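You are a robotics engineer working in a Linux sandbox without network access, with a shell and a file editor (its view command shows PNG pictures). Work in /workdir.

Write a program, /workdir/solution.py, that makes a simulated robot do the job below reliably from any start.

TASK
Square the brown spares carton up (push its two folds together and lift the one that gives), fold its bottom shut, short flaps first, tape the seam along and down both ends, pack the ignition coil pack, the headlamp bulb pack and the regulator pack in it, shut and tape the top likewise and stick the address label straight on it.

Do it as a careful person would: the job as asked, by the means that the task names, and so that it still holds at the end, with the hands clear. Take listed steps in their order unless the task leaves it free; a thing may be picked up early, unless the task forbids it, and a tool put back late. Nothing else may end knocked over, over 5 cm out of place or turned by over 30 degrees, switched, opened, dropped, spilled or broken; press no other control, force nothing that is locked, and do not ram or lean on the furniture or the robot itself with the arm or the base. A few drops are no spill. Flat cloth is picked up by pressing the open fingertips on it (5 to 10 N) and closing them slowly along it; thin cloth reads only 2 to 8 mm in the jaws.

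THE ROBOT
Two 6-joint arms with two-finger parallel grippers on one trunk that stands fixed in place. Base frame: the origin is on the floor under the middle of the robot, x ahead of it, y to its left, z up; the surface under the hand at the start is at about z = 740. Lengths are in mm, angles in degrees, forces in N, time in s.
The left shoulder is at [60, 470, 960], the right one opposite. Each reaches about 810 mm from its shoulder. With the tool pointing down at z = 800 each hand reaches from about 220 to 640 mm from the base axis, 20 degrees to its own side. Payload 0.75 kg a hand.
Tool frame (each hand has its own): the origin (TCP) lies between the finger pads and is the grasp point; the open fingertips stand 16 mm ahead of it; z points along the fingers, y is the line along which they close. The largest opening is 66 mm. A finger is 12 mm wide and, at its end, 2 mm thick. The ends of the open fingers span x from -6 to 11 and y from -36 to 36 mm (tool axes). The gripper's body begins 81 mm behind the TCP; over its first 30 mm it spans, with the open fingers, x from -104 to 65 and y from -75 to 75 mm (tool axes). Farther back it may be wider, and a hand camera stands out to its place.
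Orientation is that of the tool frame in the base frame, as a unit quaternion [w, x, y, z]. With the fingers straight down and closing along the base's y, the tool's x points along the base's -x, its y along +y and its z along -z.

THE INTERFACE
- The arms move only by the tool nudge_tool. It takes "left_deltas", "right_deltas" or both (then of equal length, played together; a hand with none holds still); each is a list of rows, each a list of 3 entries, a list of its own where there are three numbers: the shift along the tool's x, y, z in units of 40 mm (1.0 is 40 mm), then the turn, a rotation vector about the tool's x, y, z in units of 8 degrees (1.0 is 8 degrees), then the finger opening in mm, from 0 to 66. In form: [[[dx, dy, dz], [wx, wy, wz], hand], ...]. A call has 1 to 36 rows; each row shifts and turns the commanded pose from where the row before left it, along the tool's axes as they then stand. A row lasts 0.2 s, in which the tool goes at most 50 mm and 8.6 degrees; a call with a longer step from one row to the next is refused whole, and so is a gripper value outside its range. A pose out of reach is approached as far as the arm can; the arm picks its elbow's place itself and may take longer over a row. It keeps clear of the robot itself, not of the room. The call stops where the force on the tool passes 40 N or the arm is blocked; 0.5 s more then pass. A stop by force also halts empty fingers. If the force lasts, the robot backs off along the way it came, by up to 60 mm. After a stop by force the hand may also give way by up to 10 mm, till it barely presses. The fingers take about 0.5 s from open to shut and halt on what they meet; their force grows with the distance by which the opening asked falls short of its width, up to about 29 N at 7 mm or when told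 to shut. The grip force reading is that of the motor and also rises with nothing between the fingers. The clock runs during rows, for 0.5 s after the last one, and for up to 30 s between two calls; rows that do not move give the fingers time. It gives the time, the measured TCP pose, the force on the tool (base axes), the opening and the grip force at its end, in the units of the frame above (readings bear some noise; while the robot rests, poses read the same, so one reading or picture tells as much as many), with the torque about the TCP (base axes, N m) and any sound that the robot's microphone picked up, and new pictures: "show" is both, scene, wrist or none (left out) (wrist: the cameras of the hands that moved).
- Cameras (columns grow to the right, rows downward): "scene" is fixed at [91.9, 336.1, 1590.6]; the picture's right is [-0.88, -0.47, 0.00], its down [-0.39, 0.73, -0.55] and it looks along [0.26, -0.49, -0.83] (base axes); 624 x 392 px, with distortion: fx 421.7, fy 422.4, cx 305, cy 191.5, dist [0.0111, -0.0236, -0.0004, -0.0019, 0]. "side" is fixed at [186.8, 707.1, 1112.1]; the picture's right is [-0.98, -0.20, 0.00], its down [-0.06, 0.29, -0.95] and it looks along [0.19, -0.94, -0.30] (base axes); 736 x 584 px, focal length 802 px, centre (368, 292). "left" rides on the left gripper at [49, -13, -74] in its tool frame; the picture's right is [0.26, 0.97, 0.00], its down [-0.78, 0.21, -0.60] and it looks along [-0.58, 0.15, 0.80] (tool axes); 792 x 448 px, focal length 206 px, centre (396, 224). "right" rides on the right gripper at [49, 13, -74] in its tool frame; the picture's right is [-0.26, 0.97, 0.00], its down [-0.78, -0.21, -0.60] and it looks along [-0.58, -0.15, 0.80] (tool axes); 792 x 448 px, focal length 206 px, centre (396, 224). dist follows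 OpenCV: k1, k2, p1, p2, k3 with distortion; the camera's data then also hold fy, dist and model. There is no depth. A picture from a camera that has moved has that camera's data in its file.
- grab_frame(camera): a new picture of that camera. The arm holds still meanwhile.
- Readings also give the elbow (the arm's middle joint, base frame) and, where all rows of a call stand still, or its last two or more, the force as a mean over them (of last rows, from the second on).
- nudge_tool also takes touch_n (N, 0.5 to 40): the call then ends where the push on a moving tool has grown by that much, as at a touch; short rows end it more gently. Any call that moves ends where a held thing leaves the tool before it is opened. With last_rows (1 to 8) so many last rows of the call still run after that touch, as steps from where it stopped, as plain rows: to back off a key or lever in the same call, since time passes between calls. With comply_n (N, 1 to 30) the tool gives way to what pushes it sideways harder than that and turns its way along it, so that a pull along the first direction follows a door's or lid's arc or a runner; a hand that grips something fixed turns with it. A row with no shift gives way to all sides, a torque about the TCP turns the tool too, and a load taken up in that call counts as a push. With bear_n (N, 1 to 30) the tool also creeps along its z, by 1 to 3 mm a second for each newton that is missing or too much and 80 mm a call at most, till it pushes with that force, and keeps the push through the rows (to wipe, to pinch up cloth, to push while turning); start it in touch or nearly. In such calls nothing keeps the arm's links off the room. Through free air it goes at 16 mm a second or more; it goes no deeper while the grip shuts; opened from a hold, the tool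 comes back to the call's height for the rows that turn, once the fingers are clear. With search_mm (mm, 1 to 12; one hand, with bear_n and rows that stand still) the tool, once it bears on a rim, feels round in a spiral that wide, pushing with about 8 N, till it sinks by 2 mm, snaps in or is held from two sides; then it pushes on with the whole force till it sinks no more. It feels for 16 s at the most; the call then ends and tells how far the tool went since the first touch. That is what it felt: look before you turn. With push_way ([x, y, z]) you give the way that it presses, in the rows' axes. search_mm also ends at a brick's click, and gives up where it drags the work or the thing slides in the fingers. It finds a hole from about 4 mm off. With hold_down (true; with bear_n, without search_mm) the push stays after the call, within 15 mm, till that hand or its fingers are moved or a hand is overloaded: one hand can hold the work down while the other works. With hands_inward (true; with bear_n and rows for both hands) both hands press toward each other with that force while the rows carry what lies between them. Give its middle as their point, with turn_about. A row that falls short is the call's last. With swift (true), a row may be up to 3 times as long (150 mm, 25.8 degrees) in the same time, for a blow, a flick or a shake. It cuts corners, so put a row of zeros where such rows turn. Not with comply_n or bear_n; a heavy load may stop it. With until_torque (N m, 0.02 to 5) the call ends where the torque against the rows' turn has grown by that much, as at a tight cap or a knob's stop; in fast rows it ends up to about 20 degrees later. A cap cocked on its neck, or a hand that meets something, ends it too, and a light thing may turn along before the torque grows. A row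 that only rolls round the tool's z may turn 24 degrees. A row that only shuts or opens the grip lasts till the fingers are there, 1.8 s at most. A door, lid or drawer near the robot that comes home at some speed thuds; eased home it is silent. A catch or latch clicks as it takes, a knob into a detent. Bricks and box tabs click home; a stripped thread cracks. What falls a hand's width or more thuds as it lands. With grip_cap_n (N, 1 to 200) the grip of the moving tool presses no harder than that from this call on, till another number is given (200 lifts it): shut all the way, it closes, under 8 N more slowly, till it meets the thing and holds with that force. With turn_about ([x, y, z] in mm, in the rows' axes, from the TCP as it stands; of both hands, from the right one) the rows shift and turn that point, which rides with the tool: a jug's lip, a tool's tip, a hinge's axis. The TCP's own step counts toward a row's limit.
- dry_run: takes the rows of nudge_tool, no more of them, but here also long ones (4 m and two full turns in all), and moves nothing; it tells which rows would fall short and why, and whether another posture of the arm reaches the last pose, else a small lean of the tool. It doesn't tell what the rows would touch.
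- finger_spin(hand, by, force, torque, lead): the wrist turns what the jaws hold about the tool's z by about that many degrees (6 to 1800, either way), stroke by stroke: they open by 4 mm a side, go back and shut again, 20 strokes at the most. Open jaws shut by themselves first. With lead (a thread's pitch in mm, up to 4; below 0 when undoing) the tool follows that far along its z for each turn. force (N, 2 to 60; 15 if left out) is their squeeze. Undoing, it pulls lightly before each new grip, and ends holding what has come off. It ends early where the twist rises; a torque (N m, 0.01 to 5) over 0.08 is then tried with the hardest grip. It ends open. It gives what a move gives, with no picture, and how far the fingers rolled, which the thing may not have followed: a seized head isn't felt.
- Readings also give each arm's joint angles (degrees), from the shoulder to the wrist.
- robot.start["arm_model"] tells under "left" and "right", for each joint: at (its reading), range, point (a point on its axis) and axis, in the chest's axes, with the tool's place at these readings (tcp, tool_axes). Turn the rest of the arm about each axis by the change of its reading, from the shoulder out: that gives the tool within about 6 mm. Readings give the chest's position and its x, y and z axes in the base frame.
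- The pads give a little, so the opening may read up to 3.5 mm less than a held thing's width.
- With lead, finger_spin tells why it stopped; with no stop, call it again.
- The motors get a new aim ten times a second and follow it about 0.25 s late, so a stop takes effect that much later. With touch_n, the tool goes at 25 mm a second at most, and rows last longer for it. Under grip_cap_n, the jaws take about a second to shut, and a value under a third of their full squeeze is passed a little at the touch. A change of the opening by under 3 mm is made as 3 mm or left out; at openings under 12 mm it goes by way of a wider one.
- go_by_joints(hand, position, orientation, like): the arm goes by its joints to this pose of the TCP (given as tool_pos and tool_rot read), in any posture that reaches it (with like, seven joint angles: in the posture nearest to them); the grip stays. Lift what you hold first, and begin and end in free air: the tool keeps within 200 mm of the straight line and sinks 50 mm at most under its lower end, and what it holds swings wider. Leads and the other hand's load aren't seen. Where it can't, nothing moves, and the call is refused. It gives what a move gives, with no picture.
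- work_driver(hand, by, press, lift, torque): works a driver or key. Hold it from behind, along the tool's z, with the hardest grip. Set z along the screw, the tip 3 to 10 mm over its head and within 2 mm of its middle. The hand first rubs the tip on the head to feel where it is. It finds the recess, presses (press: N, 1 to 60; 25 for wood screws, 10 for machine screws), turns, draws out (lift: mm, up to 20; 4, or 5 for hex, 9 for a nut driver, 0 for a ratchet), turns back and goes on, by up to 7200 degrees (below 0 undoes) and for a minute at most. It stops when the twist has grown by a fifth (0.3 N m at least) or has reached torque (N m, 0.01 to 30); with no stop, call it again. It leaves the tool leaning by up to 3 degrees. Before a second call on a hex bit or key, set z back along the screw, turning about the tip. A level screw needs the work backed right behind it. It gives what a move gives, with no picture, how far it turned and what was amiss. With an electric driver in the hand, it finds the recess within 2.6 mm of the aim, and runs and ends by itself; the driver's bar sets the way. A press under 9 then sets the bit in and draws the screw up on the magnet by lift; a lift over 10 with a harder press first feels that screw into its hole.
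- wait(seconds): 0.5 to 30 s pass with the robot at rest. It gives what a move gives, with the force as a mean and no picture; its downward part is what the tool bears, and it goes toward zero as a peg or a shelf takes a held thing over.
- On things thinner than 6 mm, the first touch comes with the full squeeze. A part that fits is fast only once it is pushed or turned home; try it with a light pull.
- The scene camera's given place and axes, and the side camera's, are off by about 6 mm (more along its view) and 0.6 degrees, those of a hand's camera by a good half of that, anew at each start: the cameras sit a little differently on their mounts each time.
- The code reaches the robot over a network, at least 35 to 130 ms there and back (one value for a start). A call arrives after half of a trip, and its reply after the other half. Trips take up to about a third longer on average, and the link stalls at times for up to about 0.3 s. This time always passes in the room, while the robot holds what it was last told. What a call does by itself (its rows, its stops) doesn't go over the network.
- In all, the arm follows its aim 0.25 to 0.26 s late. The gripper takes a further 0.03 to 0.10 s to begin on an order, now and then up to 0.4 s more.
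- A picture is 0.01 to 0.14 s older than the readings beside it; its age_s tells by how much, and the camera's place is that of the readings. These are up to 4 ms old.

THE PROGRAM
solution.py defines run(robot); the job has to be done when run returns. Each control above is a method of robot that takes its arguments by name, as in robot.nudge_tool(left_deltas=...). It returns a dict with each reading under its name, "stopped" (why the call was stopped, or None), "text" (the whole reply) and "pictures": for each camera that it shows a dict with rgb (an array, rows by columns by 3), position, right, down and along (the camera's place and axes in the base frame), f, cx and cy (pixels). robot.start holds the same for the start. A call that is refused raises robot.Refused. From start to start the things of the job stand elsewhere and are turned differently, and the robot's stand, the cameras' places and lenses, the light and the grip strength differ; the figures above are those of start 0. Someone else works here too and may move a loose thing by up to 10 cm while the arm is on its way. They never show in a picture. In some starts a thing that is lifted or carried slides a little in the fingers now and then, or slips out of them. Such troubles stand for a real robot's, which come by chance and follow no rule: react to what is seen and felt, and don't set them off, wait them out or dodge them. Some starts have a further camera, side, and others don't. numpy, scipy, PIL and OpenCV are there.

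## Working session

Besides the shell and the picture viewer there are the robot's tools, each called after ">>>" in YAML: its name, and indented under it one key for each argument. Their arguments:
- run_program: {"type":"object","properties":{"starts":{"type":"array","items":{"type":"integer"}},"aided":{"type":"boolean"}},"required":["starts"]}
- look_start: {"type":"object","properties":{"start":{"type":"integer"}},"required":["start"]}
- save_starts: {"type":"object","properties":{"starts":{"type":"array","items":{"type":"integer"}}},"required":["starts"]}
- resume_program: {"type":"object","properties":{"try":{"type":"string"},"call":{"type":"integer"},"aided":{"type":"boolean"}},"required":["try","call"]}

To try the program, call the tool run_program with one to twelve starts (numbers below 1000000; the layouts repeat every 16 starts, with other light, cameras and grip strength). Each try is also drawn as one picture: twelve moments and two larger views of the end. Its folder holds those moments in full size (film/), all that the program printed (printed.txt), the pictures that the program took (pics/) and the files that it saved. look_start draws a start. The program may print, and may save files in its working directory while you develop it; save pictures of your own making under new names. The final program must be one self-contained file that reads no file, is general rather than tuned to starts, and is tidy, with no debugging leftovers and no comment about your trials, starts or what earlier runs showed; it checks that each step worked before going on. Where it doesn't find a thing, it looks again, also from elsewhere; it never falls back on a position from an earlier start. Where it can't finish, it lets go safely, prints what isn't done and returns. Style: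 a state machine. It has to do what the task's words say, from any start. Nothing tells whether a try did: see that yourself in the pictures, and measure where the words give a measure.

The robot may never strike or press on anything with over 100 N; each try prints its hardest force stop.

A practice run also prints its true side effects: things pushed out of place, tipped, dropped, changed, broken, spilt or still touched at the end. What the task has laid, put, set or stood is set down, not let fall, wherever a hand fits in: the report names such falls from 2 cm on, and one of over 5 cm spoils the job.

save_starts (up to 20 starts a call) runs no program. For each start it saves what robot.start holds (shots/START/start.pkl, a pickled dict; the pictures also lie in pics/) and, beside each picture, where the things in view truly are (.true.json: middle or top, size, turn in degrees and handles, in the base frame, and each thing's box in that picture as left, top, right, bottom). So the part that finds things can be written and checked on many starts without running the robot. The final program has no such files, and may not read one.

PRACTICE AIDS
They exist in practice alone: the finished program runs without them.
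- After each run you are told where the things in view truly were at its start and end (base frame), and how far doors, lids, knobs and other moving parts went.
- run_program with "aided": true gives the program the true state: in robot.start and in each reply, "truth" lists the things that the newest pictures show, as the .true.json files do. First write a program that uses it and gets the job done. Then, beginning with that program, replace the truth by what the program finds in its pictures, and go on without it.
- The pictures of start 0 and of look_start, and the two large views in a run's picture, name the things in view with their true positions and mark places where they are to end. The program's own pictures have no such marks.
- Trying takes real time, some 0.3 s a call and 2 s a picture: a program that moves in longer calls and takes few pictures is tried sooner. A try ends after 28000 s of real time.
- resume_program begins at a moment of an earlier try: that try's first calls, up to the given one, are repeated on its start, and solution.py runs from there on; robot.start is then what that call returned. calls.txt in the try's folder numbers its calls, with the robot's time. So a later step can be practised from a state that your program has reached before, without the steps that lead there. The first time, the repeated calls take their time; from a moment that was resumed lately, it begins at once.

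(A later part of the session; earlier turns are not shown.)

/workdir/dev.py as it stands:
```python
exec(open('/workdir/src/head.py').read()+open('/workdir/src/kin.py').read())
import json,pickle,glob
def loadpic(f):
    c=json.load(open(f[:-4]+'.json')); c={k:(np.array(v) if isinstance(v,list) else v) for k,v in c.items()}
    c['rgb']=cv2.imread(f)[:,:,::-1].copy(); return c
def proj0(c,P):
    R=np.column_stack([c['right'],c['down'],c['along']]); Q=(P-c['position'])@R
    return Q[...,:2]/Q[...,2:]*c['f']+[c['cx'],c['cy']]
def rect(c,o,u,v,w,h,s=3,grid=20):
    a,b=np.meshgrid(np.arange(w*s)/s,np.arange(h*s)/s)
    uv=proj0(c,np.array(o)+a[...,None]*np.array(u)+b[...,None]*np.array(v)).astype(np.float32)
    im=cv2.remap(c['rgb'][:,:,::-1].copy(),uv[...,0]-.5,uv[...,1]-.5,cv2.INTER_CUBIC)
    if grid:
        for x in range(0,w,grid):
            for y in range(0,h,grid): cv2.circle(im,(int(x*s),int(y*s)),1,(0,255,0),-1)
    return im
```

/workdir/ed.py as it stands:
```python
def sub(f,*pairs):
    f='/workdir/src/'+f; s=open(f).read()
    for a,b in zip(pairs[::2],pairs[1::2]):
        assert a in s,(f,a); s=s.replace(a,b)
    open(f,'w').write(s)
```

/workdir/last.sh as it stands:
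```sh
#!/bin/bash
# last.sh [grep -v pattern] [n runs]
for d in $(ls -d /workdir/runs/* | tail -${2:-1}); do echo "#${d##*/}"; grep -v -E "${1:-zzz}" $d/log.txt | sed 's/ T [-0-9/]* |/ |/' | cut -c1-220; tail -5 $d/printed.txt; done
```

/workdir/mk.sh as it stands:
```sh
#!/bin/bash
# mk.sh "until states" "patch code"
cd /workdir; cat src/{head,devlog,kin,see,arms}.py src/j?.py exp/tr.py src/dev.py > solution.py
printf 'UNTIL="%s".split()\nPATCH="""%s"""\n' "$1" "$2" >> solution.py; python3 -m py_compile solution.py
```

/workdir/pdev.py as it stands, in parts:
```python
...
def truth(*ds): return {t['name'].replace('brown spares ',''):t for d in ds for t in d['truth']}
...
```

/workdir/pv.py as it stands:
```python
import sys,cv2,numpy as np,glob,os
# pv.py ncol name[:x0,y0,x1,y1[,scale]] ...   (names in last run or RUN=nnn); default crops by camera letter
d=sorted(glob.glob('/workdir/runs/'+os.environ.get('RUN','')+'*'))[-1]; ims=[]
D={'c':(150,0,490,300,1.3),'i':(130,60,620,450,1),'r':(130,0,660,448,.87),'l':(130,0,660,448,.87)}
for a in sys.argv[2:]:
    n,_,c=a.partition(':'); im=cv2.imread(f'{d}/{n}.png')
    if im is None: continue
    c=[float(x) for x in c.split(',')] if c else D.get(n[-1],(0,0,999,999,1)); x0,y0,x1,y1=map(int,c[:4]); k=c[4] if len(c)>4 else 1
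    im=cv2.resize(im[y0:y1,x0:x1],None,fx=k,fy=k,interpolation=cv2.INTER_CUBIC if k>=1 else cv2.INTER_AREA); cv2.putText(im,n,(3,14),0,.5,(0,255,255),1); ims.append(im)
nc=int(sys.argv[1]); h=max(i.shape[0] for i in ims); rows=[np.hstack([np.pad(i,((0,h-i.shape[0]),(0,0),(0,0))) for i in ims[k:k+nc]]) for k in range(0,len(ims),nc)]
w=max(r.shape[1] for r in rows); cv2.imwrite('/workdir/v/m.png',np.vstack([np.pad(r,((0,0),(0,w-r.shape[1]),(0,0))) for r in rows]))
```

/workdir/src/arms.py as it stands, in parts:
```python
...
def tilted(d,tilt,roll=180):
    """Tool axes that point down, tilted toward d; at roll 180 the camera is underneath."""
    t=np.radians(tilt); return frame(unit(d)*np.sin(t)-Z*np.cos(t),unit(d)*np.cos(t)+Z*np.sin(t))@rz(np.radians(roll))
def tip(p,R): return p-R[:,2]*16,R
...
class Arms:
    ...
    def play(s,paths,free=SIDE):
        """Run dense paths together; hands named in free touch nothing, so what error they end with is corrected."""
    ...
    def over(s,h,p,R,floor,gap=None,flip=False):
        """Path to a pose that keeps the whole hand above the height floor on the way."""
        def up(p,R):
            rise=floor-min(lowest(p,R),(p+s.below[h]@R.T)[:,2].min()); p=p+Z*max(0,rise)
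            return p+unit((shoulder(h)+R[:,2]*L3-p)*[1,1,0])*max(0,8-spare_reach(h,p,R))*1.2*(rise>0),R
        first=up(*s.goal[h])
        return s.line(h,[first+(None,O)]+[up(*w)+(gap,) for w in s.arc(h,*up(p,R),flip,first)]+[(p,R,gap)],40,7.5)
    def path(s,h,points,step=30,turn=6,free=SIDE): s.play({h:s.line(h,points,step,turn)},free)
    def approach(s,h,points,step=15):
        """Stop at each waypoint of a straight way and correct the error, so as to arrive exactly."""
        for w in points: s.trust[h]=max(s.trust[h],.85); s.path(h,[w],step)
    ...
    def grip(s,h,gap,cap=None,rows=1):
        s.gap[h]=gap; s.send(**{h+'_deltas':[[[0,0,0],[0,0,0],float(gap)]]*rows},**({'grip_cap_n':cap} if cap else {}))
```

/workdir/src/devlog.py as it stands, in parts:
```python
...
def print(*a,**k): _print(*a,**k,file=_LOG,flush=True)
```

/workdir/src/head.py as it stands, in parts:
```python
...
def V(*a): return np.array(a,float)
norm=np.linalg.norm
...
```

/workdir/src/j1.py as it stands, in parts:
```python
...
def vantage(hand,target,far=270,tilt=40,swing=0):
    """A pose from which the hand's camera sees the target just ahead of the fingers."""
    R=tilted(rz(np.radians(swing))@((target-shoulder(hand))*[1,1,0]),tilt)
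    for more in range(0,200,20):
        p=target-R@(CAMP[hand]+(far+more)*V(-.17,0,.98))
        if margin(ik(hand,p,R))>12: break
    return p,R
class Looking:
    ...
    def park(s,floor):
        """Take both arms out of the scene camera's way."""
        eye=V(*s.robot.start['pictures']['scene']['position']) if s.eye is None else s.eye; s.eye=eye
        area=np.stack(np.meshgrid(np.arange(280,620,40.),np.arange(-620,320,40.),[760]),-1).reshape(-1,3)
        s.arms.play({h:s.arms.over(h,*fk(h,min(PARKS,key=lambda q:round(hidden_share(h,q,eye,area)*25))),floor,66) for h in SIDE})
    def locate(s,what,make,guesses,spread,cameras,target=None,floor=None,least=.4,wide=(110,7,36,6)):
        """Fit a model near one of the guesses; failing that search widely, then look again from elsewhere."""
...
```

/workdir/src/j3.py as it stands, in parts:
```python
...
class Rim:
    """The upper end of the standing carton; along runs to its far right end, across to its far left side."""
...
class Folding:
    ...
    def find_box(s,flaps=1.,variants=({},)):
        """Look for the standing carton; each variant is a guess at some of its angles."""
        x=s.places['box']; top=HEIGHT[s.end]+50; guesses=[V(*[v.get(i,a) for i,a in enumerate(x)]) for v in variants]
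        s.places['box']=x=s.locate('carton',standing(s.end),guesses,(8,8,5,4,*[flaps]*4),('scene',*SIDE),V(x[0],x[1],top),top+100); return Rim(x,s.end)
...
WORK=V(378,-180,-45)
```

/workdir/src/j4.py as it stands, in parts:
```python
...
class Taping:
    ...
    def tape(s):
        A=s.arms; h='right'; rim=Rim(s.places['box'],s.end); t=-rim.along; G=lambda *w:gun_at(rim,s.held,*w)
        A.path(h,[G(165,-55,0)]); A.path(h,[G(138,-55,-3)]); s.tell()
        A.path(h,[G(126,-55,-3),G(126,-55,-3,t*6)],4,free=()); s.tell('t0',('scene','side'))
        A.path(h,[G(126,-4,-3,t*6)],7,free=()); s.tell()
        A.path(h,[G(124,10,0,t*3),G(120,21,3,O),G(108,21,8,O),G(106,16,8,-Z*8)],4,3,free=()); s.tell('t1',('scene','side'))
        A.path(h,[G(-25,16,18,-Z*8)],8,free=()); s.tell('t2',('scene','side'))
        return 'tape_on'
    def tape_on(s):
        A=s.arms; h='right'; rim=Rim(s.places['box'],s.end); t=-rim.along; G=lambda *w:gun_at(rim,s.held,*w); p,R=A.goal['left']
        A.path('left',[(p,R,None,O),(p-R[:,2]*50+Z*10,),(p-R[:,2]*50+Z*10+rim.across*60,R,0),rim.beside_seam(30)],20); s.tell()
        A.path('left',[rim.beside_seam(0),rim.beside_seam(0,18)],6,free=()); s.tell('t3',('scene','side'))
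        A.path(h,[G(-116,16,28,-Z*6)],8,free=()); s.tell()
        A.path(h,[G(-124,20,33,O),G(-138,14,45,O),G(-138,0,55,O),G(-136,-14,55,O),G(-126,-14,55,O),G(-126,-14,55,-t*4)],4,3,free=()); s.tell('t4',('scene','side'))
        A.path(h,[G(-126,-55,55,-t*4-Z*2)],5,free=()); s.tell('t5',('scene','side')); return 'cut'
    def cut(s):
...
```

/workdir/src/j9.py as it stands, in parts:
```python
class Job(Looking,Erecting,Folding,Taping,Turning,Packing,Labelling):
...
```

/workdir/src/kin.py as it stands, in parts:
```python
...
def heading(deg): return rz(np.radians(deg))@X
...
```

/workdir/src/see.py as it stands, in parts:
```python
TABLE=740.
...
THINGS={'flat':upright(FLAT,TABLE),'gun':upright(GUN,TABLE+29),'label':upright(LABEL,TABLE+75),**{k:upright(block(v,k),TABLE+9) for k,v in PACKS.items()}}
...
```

View /workdir/v/m.png

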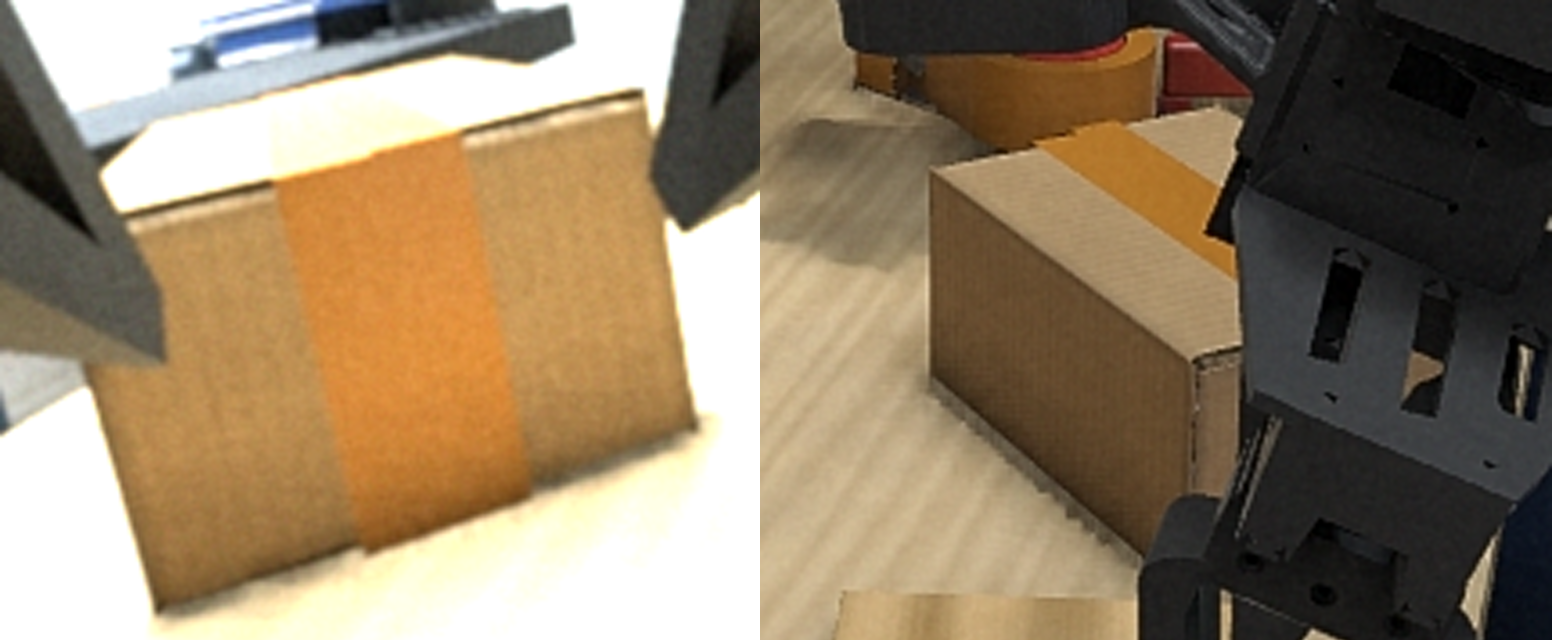

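```bash
cd /workdir
cat > src/j7.py <<'E'

LABEL_AT=35
def label_pinch(p,yaw,tilt):
    """The left hand's pose with its fingertips at p, one above the other, pointing along yaw and that far down."""
    return tip(p,tilted(heading(yaw),90-tilt,-90))
def on_label(rim,along,up,push=0,gap=None):
    """The upright right hand with both fingertips on the label."""
    return tip(rim.at(along,LABEL_AT,3.5+up),tilted(rim.along,0))+(gap,-Z*push)
class Labelling:
    """Sticking the label on."""
    def take_label(s):
        A=s.arms; h='left'; x=s.places['label']
        at=lambda x,back,up=0:label_pinch(V(x[0],x[1],TABLE+75+up)-heading(x[2])*(40+back),x[2],20)
        A.play({h:A.over(h,*at(x,50,50),880,24)})
        seen=s.locate('label',THINGS['label'],[x],(8,8,5),('scene',h),V(x[0],x[1],TABLE+75),900); s.places['label']=seen; s.tell('l0',('scene','side',h))
        if norm(seen[:2]-x[:2])>25: return 'take_label'
        A.approach(h,[at(seen,45,15),at(seen,30,0),at(seen,20,0),at(seen,0,0)]); s.tell('l1',('side',h)); A.grip(h,0,200); s.tell('l2',('side',h))
        A.path(h,[at(seen,0,8),at(seen,15,40)],5,free=()); s.tell('l3',('side',h)); A.path(h,[at(seen,40,130)],10,free=()); s.tell('l4',('scene','side',h))
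        return 'lay_label'
    def lay_label(s):
        """Touch the label's hanging end down, lower the rest about that end, hold it and draw the fingers out."""
        A=s.arms; h='left'; rim=Rim(s.places['box'],s.end); old=rim.c
        def at(angle,up=0,back=0):
            t=np.radians(angle); return label_pinch(rim.at(57-96*np.cos(t)-back,LABEL_AT,3.5+96*np.sin(t)+up),rim.yaw,np.interp(angle,(5,35),(28,20)))
        A.play({h:A.over(h,*at(52,45),905),'right':A.over('right',*vantage('right',rim.c,330),900,44)}); rim=s.find_box(1); s.tell('m0',('scene','side',h,'right'))
        if norm(rim.c-old)>25: return 'lay_label'
        A.approach(h,[at(52,35),at(52,20),at(52,10)]); s.tell('m1',('side','right'))
        A.path(h,[at(a) for a in np.linspace(52,30,8)],4,free=()); s.tell('m2',('side','right'))
        A.path(h,[at(a) for a in np.linspace(30,4,10)],4,free=()); s.tell('m3',('side','right'))
        A.play({'right':A.over('right',*on_label(rim,35,30)[:2],870,44)})
        A.path('right',[on_label(rim,35,8),on_label(rim,35,0,8),on_label(rim,35,8),on_label(rim,5,8),on_label(rim,5,0,10)],5,free=()); s.tell('m4',('side','scene'))
        A.path(h,[at(4,4)+(10,),at(4,4),at(4,4)],free=()); s.tell('m5',('side','left'))
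        A.path(h,[at(4,4,15)],3,free=()); s.tell('m6',('side','left'))
        A.path(h,[at(4,6,45),at(4,40,90)],5,free=()); s.tell('m7',('side','left'))
        return 'press_label'
    def press_label(s):
        A=s.arms; rim=Rim(s.places['box'],s.end)
        for gap,spots in((54,(-12,-30,-48,10,29,48)),(18,(48,24,0,-24,-48))):
            A.path('right',[on_label(rim,a,*w,gap) for a in spots for w in((8,0),(0,7),(8,0))],8,free=()); s.tell('n%d'%gap,('side',))
        A.path('right',[on_label(rim,0,80)]); s.park(900); s.tell('n',('scene','side'))
E
cat > exp/x.py <<'E'
_t=Job.tell
def tell(s,*a):
    _t(s,*a); t=s.robot.truth['address label']; print('     label',t['centre'],t['yaw'],t['tilt'],t['foot_top_z'])
Job.tell=tell
E
python3 mock.py 097 -1 lay_label 2; ./mk.sh '' "$(cat exp/x.py)"
```

```text
lay_label calls 11 t 31 {'left': 20, 'jump': 9, 'stand': 26, 'right': 36}
press_label calls 18 t 72 {'right': 44, 'jump': 14, 'stand': 69, 'left': 43}
```

>>> resume_program:
  try: "097_start10"
  call: 555
  aided: true

```text
start 10: the program ran to its end; ended at 855 s after 43 calls; force stops 0; side effects: none; picture: runs/098_start10/film.png
truly, at the start (base frame, mm): brown spares carton middle [472.0, -208.0, 742.0], turned -94.0 degrees; ignition coil pack middle [372.0, 110.0, 770.0], turned -75.0 degrees; brown spares carton inside top [428.0, -205.0, 818.0], turned -94.0 degrees; headlamp bulb pack middle [356.0, -6.0, 771.0], turned -75.0 degrees; regulator pack middle [443.0, 17.0, 767.0], turned -75.0 degrees; address label middle [567.0, 110.0, 815.0], turned -80.0 degrees; brown spares carton back bottom flap middle [374.0, -352.0, 751.0], turned to 0.0 degrees (shut 90.0, open 0.0); small goods board middle [389.0, 44.0,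 744.0], turned -75.0 degrees; brown spares carton front bottom flap middle [384.0, -202.0, 742.0], turned to 0.0 degrees (shut 90.0, open 0.0); brown spares carton back wall middle [463.0, -358.0, 751.0], turned to 178.0 degrees (shut 90.0, open 0.0); brown spares carton left bottom flap middle [390.0, -168.0, 748.0], turned to 0.0 degrees (shut 90.0, open 0.0); brown spares carton left wall middle [475.0, -173.0, 748.0], turned to 2.0 degrees (shut 90.0, open 0.0); brown spares carton back top flap middle [551.0, -364.0, 751.0], turned to 0.0 degrees (shut 90.0, open 0.0); brown spares carton front top flap middle [561.0, -214.0, 742.0], turned to 0.0 degrees (shut 90.0, open 0.0); brown spares carton left top flap middle [559.0, -179.0, 748.0], turned to 0.0 degrees (shut 90.0, open 0.0); label feeder middle [593.0, 115.0, 777.0], turned -80.0 degrees
truly, at the end (base frame, mm): brown spares carton middle [329.0, -262.0, 792.0], turned 132.0 degrees; ignition coil pack middle [372.0, -185.0, 767.0], turned 134.0 degrees; address label middle [410.0, -184.0, 845.0], turned -137.0 degrees; brown spares carton front top flap middle [358.0, -236.0, 843.0], turned to 90.4 degrees (shut 90.0, open 0.0); brown spares carton left top flap middle [433.0, -263.0, 835.0], turned to 96.8 degrees (shut 90.0, open 0.0); brown spares carton left wall middle [459.0, -290.0, 792.0], turned to 87.4 degrees (shut 90.0, open 0.0); brown spares carton back top flap middle [410.0, -179.0, 843.0], turned to 90.4 degrees (shut 90.0, open 0.0); brown spares carton right top flap middle [335.0, -152.0, 835.0], turned to 96.0 degrees (shut 90.0, open 0.0); red tape gun middle [490.0, -568.0, 769.0], turned 12.0 degrees; brown spares carton right wall middle [308.0, -125.0, 792.0], turned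 to 87.4 degrees (shut 90.0, open 0.0); brown spares carton back wall middle [438.0, -154.0, 792.0], turned to 92.6 degrees (shut 90.0, open 0.0)
truly, parts that move: brown spares carton back bottom flap turns from 90 (shut) to 0 (open) degrees: 0 at the start, 0 to 90 on the way, 90 at the end; brown spares carton front bottom flap turns from 90 (shut) to 0 (open) degrees: 0 at the start, 0 to 0 on the way, 0 at the end; brown spares carton back wall turns from 90 (shut) to 0 (open) degrees: 178 at the start, 92.6 to 178 on the way, 92.6 at the end; brown spares carton left bottom flap turns from 90 (shut) to 0 (open) degrees: 0 at the start, 0 to 0 on the way, 0 at the end; brown spares carton left wall turns from 90 (shut) to 0 (open) degrees: 2 at the start, 2 to 87.4 on the way, 87.4 at the end; brown spares carton back top flap turns from 90 (shut) to 0 (open) degrees: 0 at the start, 0 to 90.5 on the way, 90.4 at the end; brown spares carton front top flap turns from 90 (shut) to 0 (open) degrees: 0 at the start, 0 to 90.5 on the way, 90.4 at the end; brown spares carton left top flap turns from 90 (shut) to 0 (open) degrees: 0 at the start, 0 to 97 on the way, 96.8 at the end
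```

```bash
cd /workdir && ./last.sh | sed 's/ c 38.* B [^|]*//'; C=220,150,560,400,1.35; python3 pv.py 3 m1i:$C m2i:$C m3i:$C m4i:$C m5i:$C m6i:$C m7i:$C ni:$C nc:230,100,400,225,2.7
```

```text
#098_start10
resumed (np.float64(0.19999999999998863), '/workdir/runs/097_start10/job.pkl')
== lay_label call 555 t=778 real=0
   found 559 [383.0, -211.9, -48.0, 93.7, 89.8, 89.6, 90.0, 90.0] [1.  0.9] 0.61
   T m0| l e -5 -4 -3 f 2 -3 0 g0 r e -1 -1 -2 f 0 1 1 g44
     label [422.0, -213.0, 941.0] -139.0 35 [911.0, 971.0]
   T m1| l e -3 -2 -1 f 0 1 0 g0 r e -1 -1 -3 f -1 1 3 g44
     label [426.0, -211.0, 908.0] -138.0 35 [879.0, 938.0]
   T m2| l e -2 1 -9 f 3 -6 0 g0 r e -1 -1 -4 f -2 0 4 g44
     label [414.0, -193.0, 869.0] -138.0 27 [844.0, 893.0]
   T m3| l e -1 1 1 f 2 -3 -3 g0 r e -1 -1 -4 f -2 0 4 g44
     label [409.0, -187.0, 854.0] -138.0 0 [844.0, 863.0]
   T m4| l e 0 0 1 f 0 0 -1 g0 r e -1 1 0 f 1 1 -11 g44
     label [410.0, -188.0, 854.0] -138.0 0 [844.0, 863.0]
   T m5| l e 0 0 -4 f -5 9 1 g10 r e -1 1 0 f 1 1 -11 g44
     label [409.0, -187.0, 851.0] -138.0 0 [844.0, 857.0]
   T m6| l e -2 2 -8 f 5 -10 0 g10 r e -1 1 0 f 1 1 -11 g44
     label [408.0, -186.0, 845.0] -138.0 0 [844.0, 845.0]
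   T m7| l e -1 1 -4 f 2 -4 -1 g10 r e -1 1 0 f 1 1 -11 g44
     label [408.0, -186.0, 845.0] -138.0 0 [844.0, 845.0]
== press_label call 585 t=812 real=83
   T n54| l e -3 2 -2 f 5 -10 -3 g10 r e 2 -2 -4 f 1 1 2 g54
     label [410.0, -184.0, 845.0] -137.0 0 [844.0, 845.0]
   T n18| l e -3 2 -1 f 6 -11 -4 g10 r e 0 1 -3 f 1 1 2 g18
     label [410.0, -184.0, 845.0] -137.0 0 [844.0, 845.0]
   T n| l e -5 1 -2 f 0 2 2 g66 r e -3 -1 -1 f 0 -1 1 g66
     label [410.0, -184.0, 845.0] -137.0 0 [844.0, 845.0]
== end call 598 t=855 real=133
```

View /workdir/v/m.png

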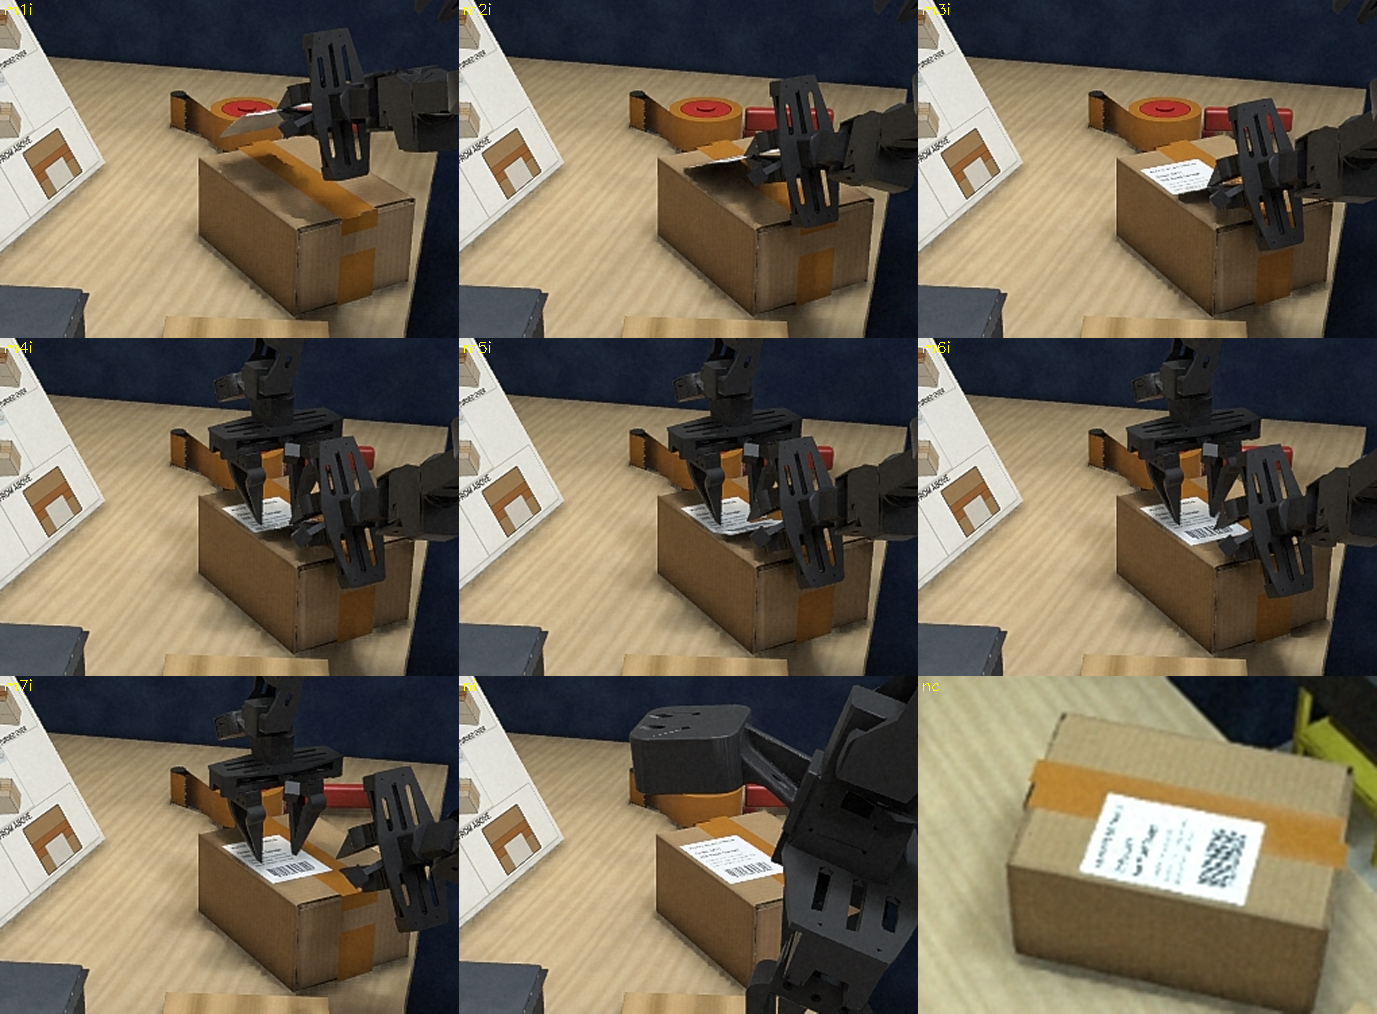

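```bash
cd /workdir
python3 - <<'E'
from ed import sub
sub('j4.py',"""        A.path(h,[G(126,-4,-3,t*6)],7,free=()); s.tell()
""","""        for up in(-48,-41,-34,-27,-20,-12,-4): A.path(h,[G(126,up,-3,t*6)],7,free=())
        s.tell()
""",
"""G(-138,0,55,O),G(-136,-14,55,O),G(-126,-14,55,O),G(-126,-14,55,-t*4)],4,3,free=()); s.tell('t4',('scene','side'))
        A.path(h,[G(-126,-55,55,-t*4-Z*2)],5,free=()); s.tell('t5',('scene','side')); return 'cut'""",
"""G(-142,0,55,O)],4,3,free=()); s.tell('t4',('scene','side'))
        A.path(h,[G(-142,-28,55,O)],4,3,free=()); s.tell('t5',('scene','side'))
        A.path(h,[G(-128,-28,55,O),G(-128,-28,55,-t*4)],4,3,free=()); s.tell('t6',('scene','side'))
        A.path(h,[G(-128,-50,55,-t*4-Z*2)],5,free=()); s.tell('t7',('scene','side')); return 'cut'""",
"G(-124,20,33,O),G(-138,14,45,O)","G(-124,20,33,O),G(-142,14,45,O)")
E
python3 mock.py 096 4 tape 4; ./mk.sh 'take_label' ""
```

```text
tape calls 12 t 20 {'right': 64, 'jump': 9, 'stand': 99}
tape_on calls 19 t 46 {'left': 17, 'jump': 26, 'stand': 41, 'right': 29}
cut calls 22 t 54 {'right': 34, 'jump': 2, 'stand': 60, 'left': 17}
put_gun calls 31 t 79 {'left': 20, 'jump': 5, 'stand': 99, 'right': 24}
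```

>>> resume_program:
  try: "096_start10"
  call: 474
  aided: true

```text
start 10: the program ran to its end; ended at 747 s after 61 calls; force stops 0; side effects: none; picture: runs/099_start10/film.png
truly, at the start (base frame, mm): brown spares carton middle [472.0, -208.0, 742.0], turned -94.0 degrees; ignition coil pack middle [372.0, 110.0, 770.0], turned -75.0 degrees; brown spares carton inside top [428.0, -205.0, 818.0], turned -94.0 degrees; headlamp bulb pack middle [356.0, -6.0, 771.0], turned -75.0 degrees; regulator pack middle [443.0, 17.0, 767.0], turned -75.0 degrees; address label middle [567.0, 110.0, 815.0], turned -80.0 degrees; brown spares carton back bottom flap middle [374.0, -352.0, 751.0], turned to 0.0 degrees (shut 90.0, open 0.0); small goods board middle [389.0, 44.0, 744.0], turned -75.0 degrees; brown spares carton front bottom flap middle [384.0, -202.0, 742.0], turned to 0.0 degrees (shut 90.0, open 0.0); brown spares carton back wall middle [463.0, -358.0, 751.0], turned to 178.0 degrees (shut 90.0, open 0.0); brown spares carton left bottom flap middle [390.0, -168.0, 748.0], turned to 0.0 degrees (shut 90.0, open 0.0); brown spares carton left wall middle [475.0, -173.0, 748.0], turned to 2.0 degrees (shut 90.0, open 0.0); brown spares carton back top flap middle [551.0, -364.0, 751.0], turned to 0.0 degrees (shut 90.0, open 0.0); brown spares carton front top flap middle [561.0, -214.0, 742.0], turned to 0.0 degrees (shut 90.0, open 0.0); brown spares carton left top flap middle [559.0, -179.0, 748.0], turned to 0.0 degrees (shut 90.0, open 0.0); label feeder middle [593.0, 115.0, 777.0], turned -80.0 degrees
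truly, at the end (base frame, mm): brown spares carton middle [320.0, -258.0, 792.0], turned 131.0 degrees; ignition coil pack middle [364.0, -181.0, 767.0], turned 133.0 degrees; brown spares carton inside top [377.0, -207.0, 748.0], turned 131.0 degrees; regulator pack middle [390.0, -191.0, 808.0], turned -136.0 degrees; address label middle [567.0, 110.0, 815.0], turned -80.0 degrees; red tape gun middle [490.0, -567.0, 769.0], turned 12.0 degrees; brown spares carton left wall middle [449.0, -288.0, 792.0], turned to 87.4 degrees (shut 90.0, open 0.0); brown spares carton left top flap middle [423.0, -261.0, 834.0], turned to 97.0 degrees (shut 90.0, open 0.0); brown spares carton front top flap middle [348.0, -232.0, 843.0], turned to 90.5 degrees (shut 90.0, open 0.0); brown spares carton back top flap middle [402.0, -176.0, 843.0], turned to 90.5 degrees (shut 90.0, open 0.0)
truly, parts that move: brown spares carton back bottom flap turns from 90 (shut) to 0 (open) degrees: 0 at the start, 0 to 0 on the way, 0 at the end; brown spares carton front bottom flap turns from 90 (shut) to 0 (open) degrees: 0 at the start, 0 to 90.1 on the way, 90 at the end; brown spares carton back wall turns from 90 (shut) to 0 (open) degrees: 178 at the start, 92.5 to 178 on the way, 92.6 at the end; brown spares carton left bottom flap turns from 90 (shut) to 0 (open) degrees: 0 at the start, 0 to 89.8 on the way, 89.7 at the end; brown spares carton left wall turns from 90 (shut) to 0 (open) degrees: 2 at the start, 2 to 87.5 on the way, 87.4 at the end; brown spares carton back top flap turns from 90 (shut) to 0 (open) degrees: 0 at the start, 0 to 90.5 on the way, 90.5 at the end; brown spares carton front top flap turns from 90 (shut) to 0 (open) degrees: 0 at the start, -0.4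 to 90.5 on the way, 90.5 at the end; brown spares carton left top flap turns from 90 (shut) to 0 (open) degrees: 0 at the start, 0 to 97.8 on the way, 97 at the end
```

```bash
cd /workdir && ./last.sh | sed 's/ B [^|]*//'; C=330,150,640,400,1.5; python3 pv.py 3 t4i:$C t5i:$C t6i:$C t7i:$C p0c:230,90,400,215,2.7 t0i:200,120,510,370,1.5
```

```text
#099_start10
resumed (np.float64(0.3000000000000682), '/workdir/runs/096_start10/job.pkl')
== tape call 474 t=662 real=0
   T  c 375 -204 792 l 131/0 hz 1.00 th 88 ro 139 1 -50 gt 0 1 1| l e -1 5 -2 f 4 -9 -22 g33 r e 0 1 -1 f -1 -1 1 g22
   >> 478 heard: rip
   T t0 c 375 -204 792 l 131/0 hz 1.00 th 88 ro 126 -2 -52 gt 0 2 7| l e -2 4 -2 f 4 -9 -22 g33 r e -3 -1 -1 f -2 8 0 g23
   >> 482 heard: snap, rip
   >> 484 heard: rip
   >> 486 heard: rip
   T  c 375 -204 792 l 131/-0 hz 1.00 th 87 ro 126 -3 -3 gt 0 1 6| l e -2 4 -2 f 5 -9 -22 g33 r e -3 -1 -2 f -3 7 0 g23
   >> 489 heard: rip
   T t1 c 375 -204 792 l 131/-0 hz 1.00 th 87 ro 109 -5 19 gt 0 1 1| l e -2 4 -2 f 5 -10 -22 g33 r e -1 -3 0 f 1 2 -9 g22
   >> 492 heard: rip, rip, rip, rip
   T t2 c 375 -204 792 l 131/-0 hz 1.00 th 87 ro -20 -2 18 gt 0 0 1| l e -2 4 -2 f 5 -10 -22 g33 r e 2 -3 1 f -1 4 -13 g22
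== tape_on call 492 t=683 real=49
   T  c 375 -204 792 l 131/0 hz 1.00 th 87 ro -20 -2 19 gt 0 0 1| l e 2 1 -1 f 0 -1 0 g0 r e 2 -3 2 f 0 5 -14 g22
   T t3 c 375 -204 792 l 131/-0 hz 1.00 th 87 ro -20 0 18 gt 0 1 2| l e -3 -1 -3 f 0 1 -16 g0 r e 2 -2 2 f 0 5 -14 g22
   >> 500 heard: rip, rip
   T  c 375 -204 792 l 131/-0 hz 1.00 th 87 ro -111 -1 18 gt 0 0 2| l e -3 -1 -3 f 0 1 -16 g0 r e 2 -2 1 f -1 2 -12 g22
   T t4 c 375 -204 792 l 131/-0 hz 1.00 th 87 ro -136 -3 0 gt 0 1 1| l e -4 -1 -3 f 0 1 -16 g0 r e 0 -3 -2 f 0 2 -3 g22
   T t5 c 375 -204 792 l 131/-0 hz 1.00 th 87 ro -135 -6 -29 gt 0 0 1| l e -4 -1 -3 f 0 1 -16 g0 r e 0 -4 -3 f 0 3 -2 g22
   >> 508 heard: rip
   T t6 c 375 -204 792 l 131/-0 hz 1.00 th 87 ro -133 -4 -35 gt 0 1 -4| l e -4 -2 -3 f 1 0 -16 g0 r e -5 -2 -4 f 5 -3 -3 g22
   >> 511 heard: rip, snap, rip
   T t7 c 375 -204 792 l 131/-0 hz 1.00 th 87 ro -132 -4 -60 gt 0 2 -4| l e -4 -2 -3 f 1 0 -16 g0 r e -3 -5 -4 f 4 -1 -5 g22
== cut call 511 t=711 real=112
   >> 515 heard: snap
   T  c 375 -204 792 l 131/-0 hz 1.00 th 87 ro -186 1 18 gt 0 2 -5| l e -4 -2 -3 f 1 0 -16 g0 r e 0 1 -8 f -1 1 1 g22
== put_gun call 517 t=719 real=129
   held 521 [59.6  0.5 -1.1  0.5 -1.7  6.3] [0.3 0.3 0.2 1.1 0.9 1.1] 0.62
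   T p0 c 346 -330 792 l -158/0 hz 1.00 th 87 ro 402 66 16 gt 0 1 0| l e -2 1 -3 f -1 1 4 g66 r e 0 -2 1 f -2 0 -1 g22
   T p1 c 375 -204 792 l 131/0 hz 1.00 th 87 ro 473 -36 -43 gt 0 1 0| l e -3 1 -3 f -2 1 4 g66 r e 0 2 1 f -1 -1 -1 g22
   T p2 c 375 -204 792 l 131/-0 hz 1.00 th 87 ro 459 -61 -74 gt 0 -45 1| l e -3 2 -4 f -2 1 5 g66 r e -4 -1 3 f 6 -1 -12 g22
   T p3 c 375 -204 792 l 131/0 hz 1.00 th 87| l e -3 2 -4 f -2 1 6 g66 r e -4 0 -1 f 2 0 -1 g50
== take_label call 533 t=746 real=168
== end call 535 t=746 real=168
```

View /workdir/v/m.png

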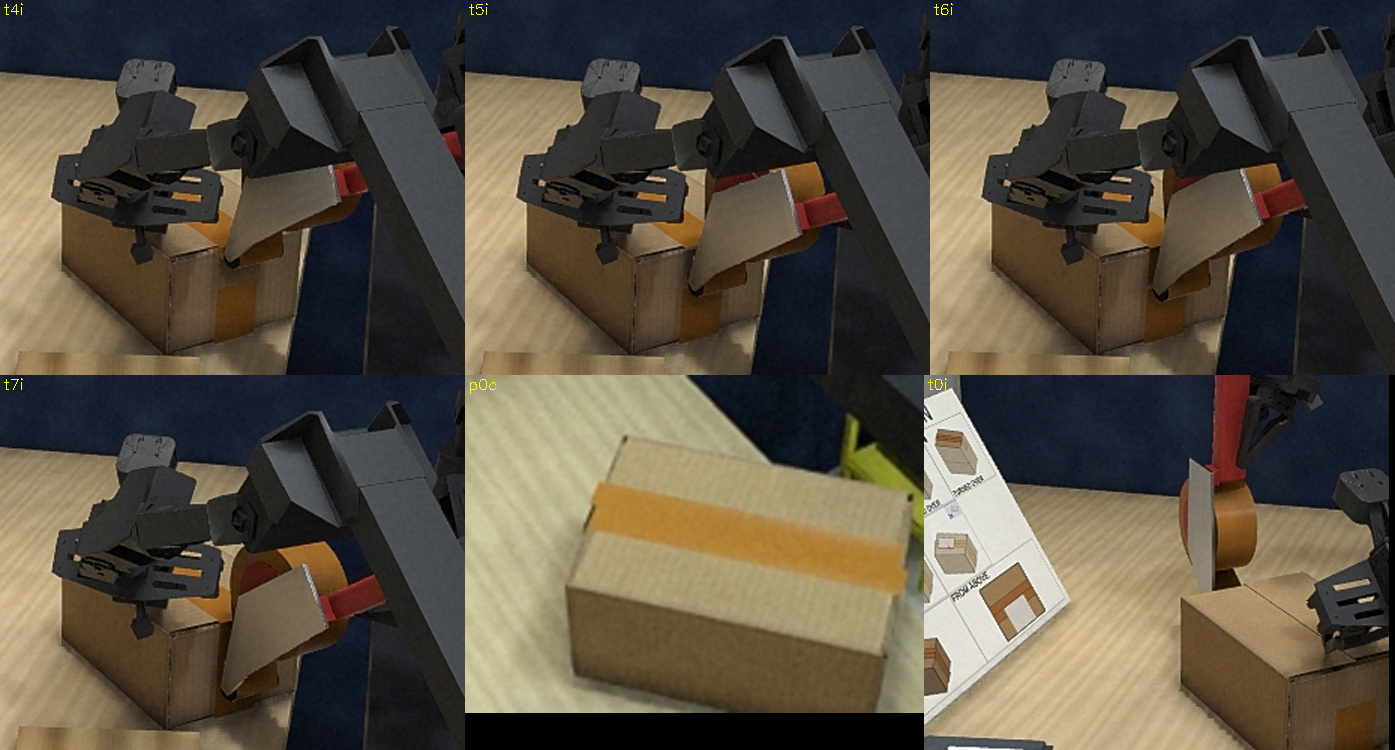

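```bash
cd /workdir && ls runs/099_start10/film runs/099_start10/pics | tr '\n' ' '; python3 -c "
import cv2;print(cv2.imread('runs/099_start10/film.png').shape)"
```

```text
runs/099_start10/film: 00_600s.png 01_663s.png 02_666s.png 03_678s.png 04_689s.png 05_697s.png 06_704s.png 07_709s.png 08_715s.png 09_738s.png 10_743s.png 11_747s.png  runs/099_start10/pics: 544_scene.json 544_scene.png 546_scene.json 546_scene.png 547_side.json 547_side.png 555_scene.json 555_scene.png 557_scene.json 557_scene.png 558_side.json 558_side.png 560_scene.json 560_scene.png 561_side.json 561_side.png 563_scene.json 563_scene.png 565_scene.json 565_scene.png 566_side.json 566_side.png 568_scene.json 568_scene.png 570_scene.json 570_scene.png 571_side.json 571_side.png 573_scene.json 573_scene.png 574_side.json 574_side.png 576_scene.json 576_scene.png 577_side.json 577_side.png 579_scene.json 579_scene.png 580_side.json 580_side.png 583_scene.json 583_scene.png 588_right.json 588_right.png 589_scene.json 589_scene.png 590_right.json 590_right.png 593_scene.json 593_scene.png 594_right.json 594_right.png 597_scene.json 597_scene.png 598_right.json 598_right.png 601_scene.json 601_scene.png 602_right.json 602_right.png (1000, 1280, 3)
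```

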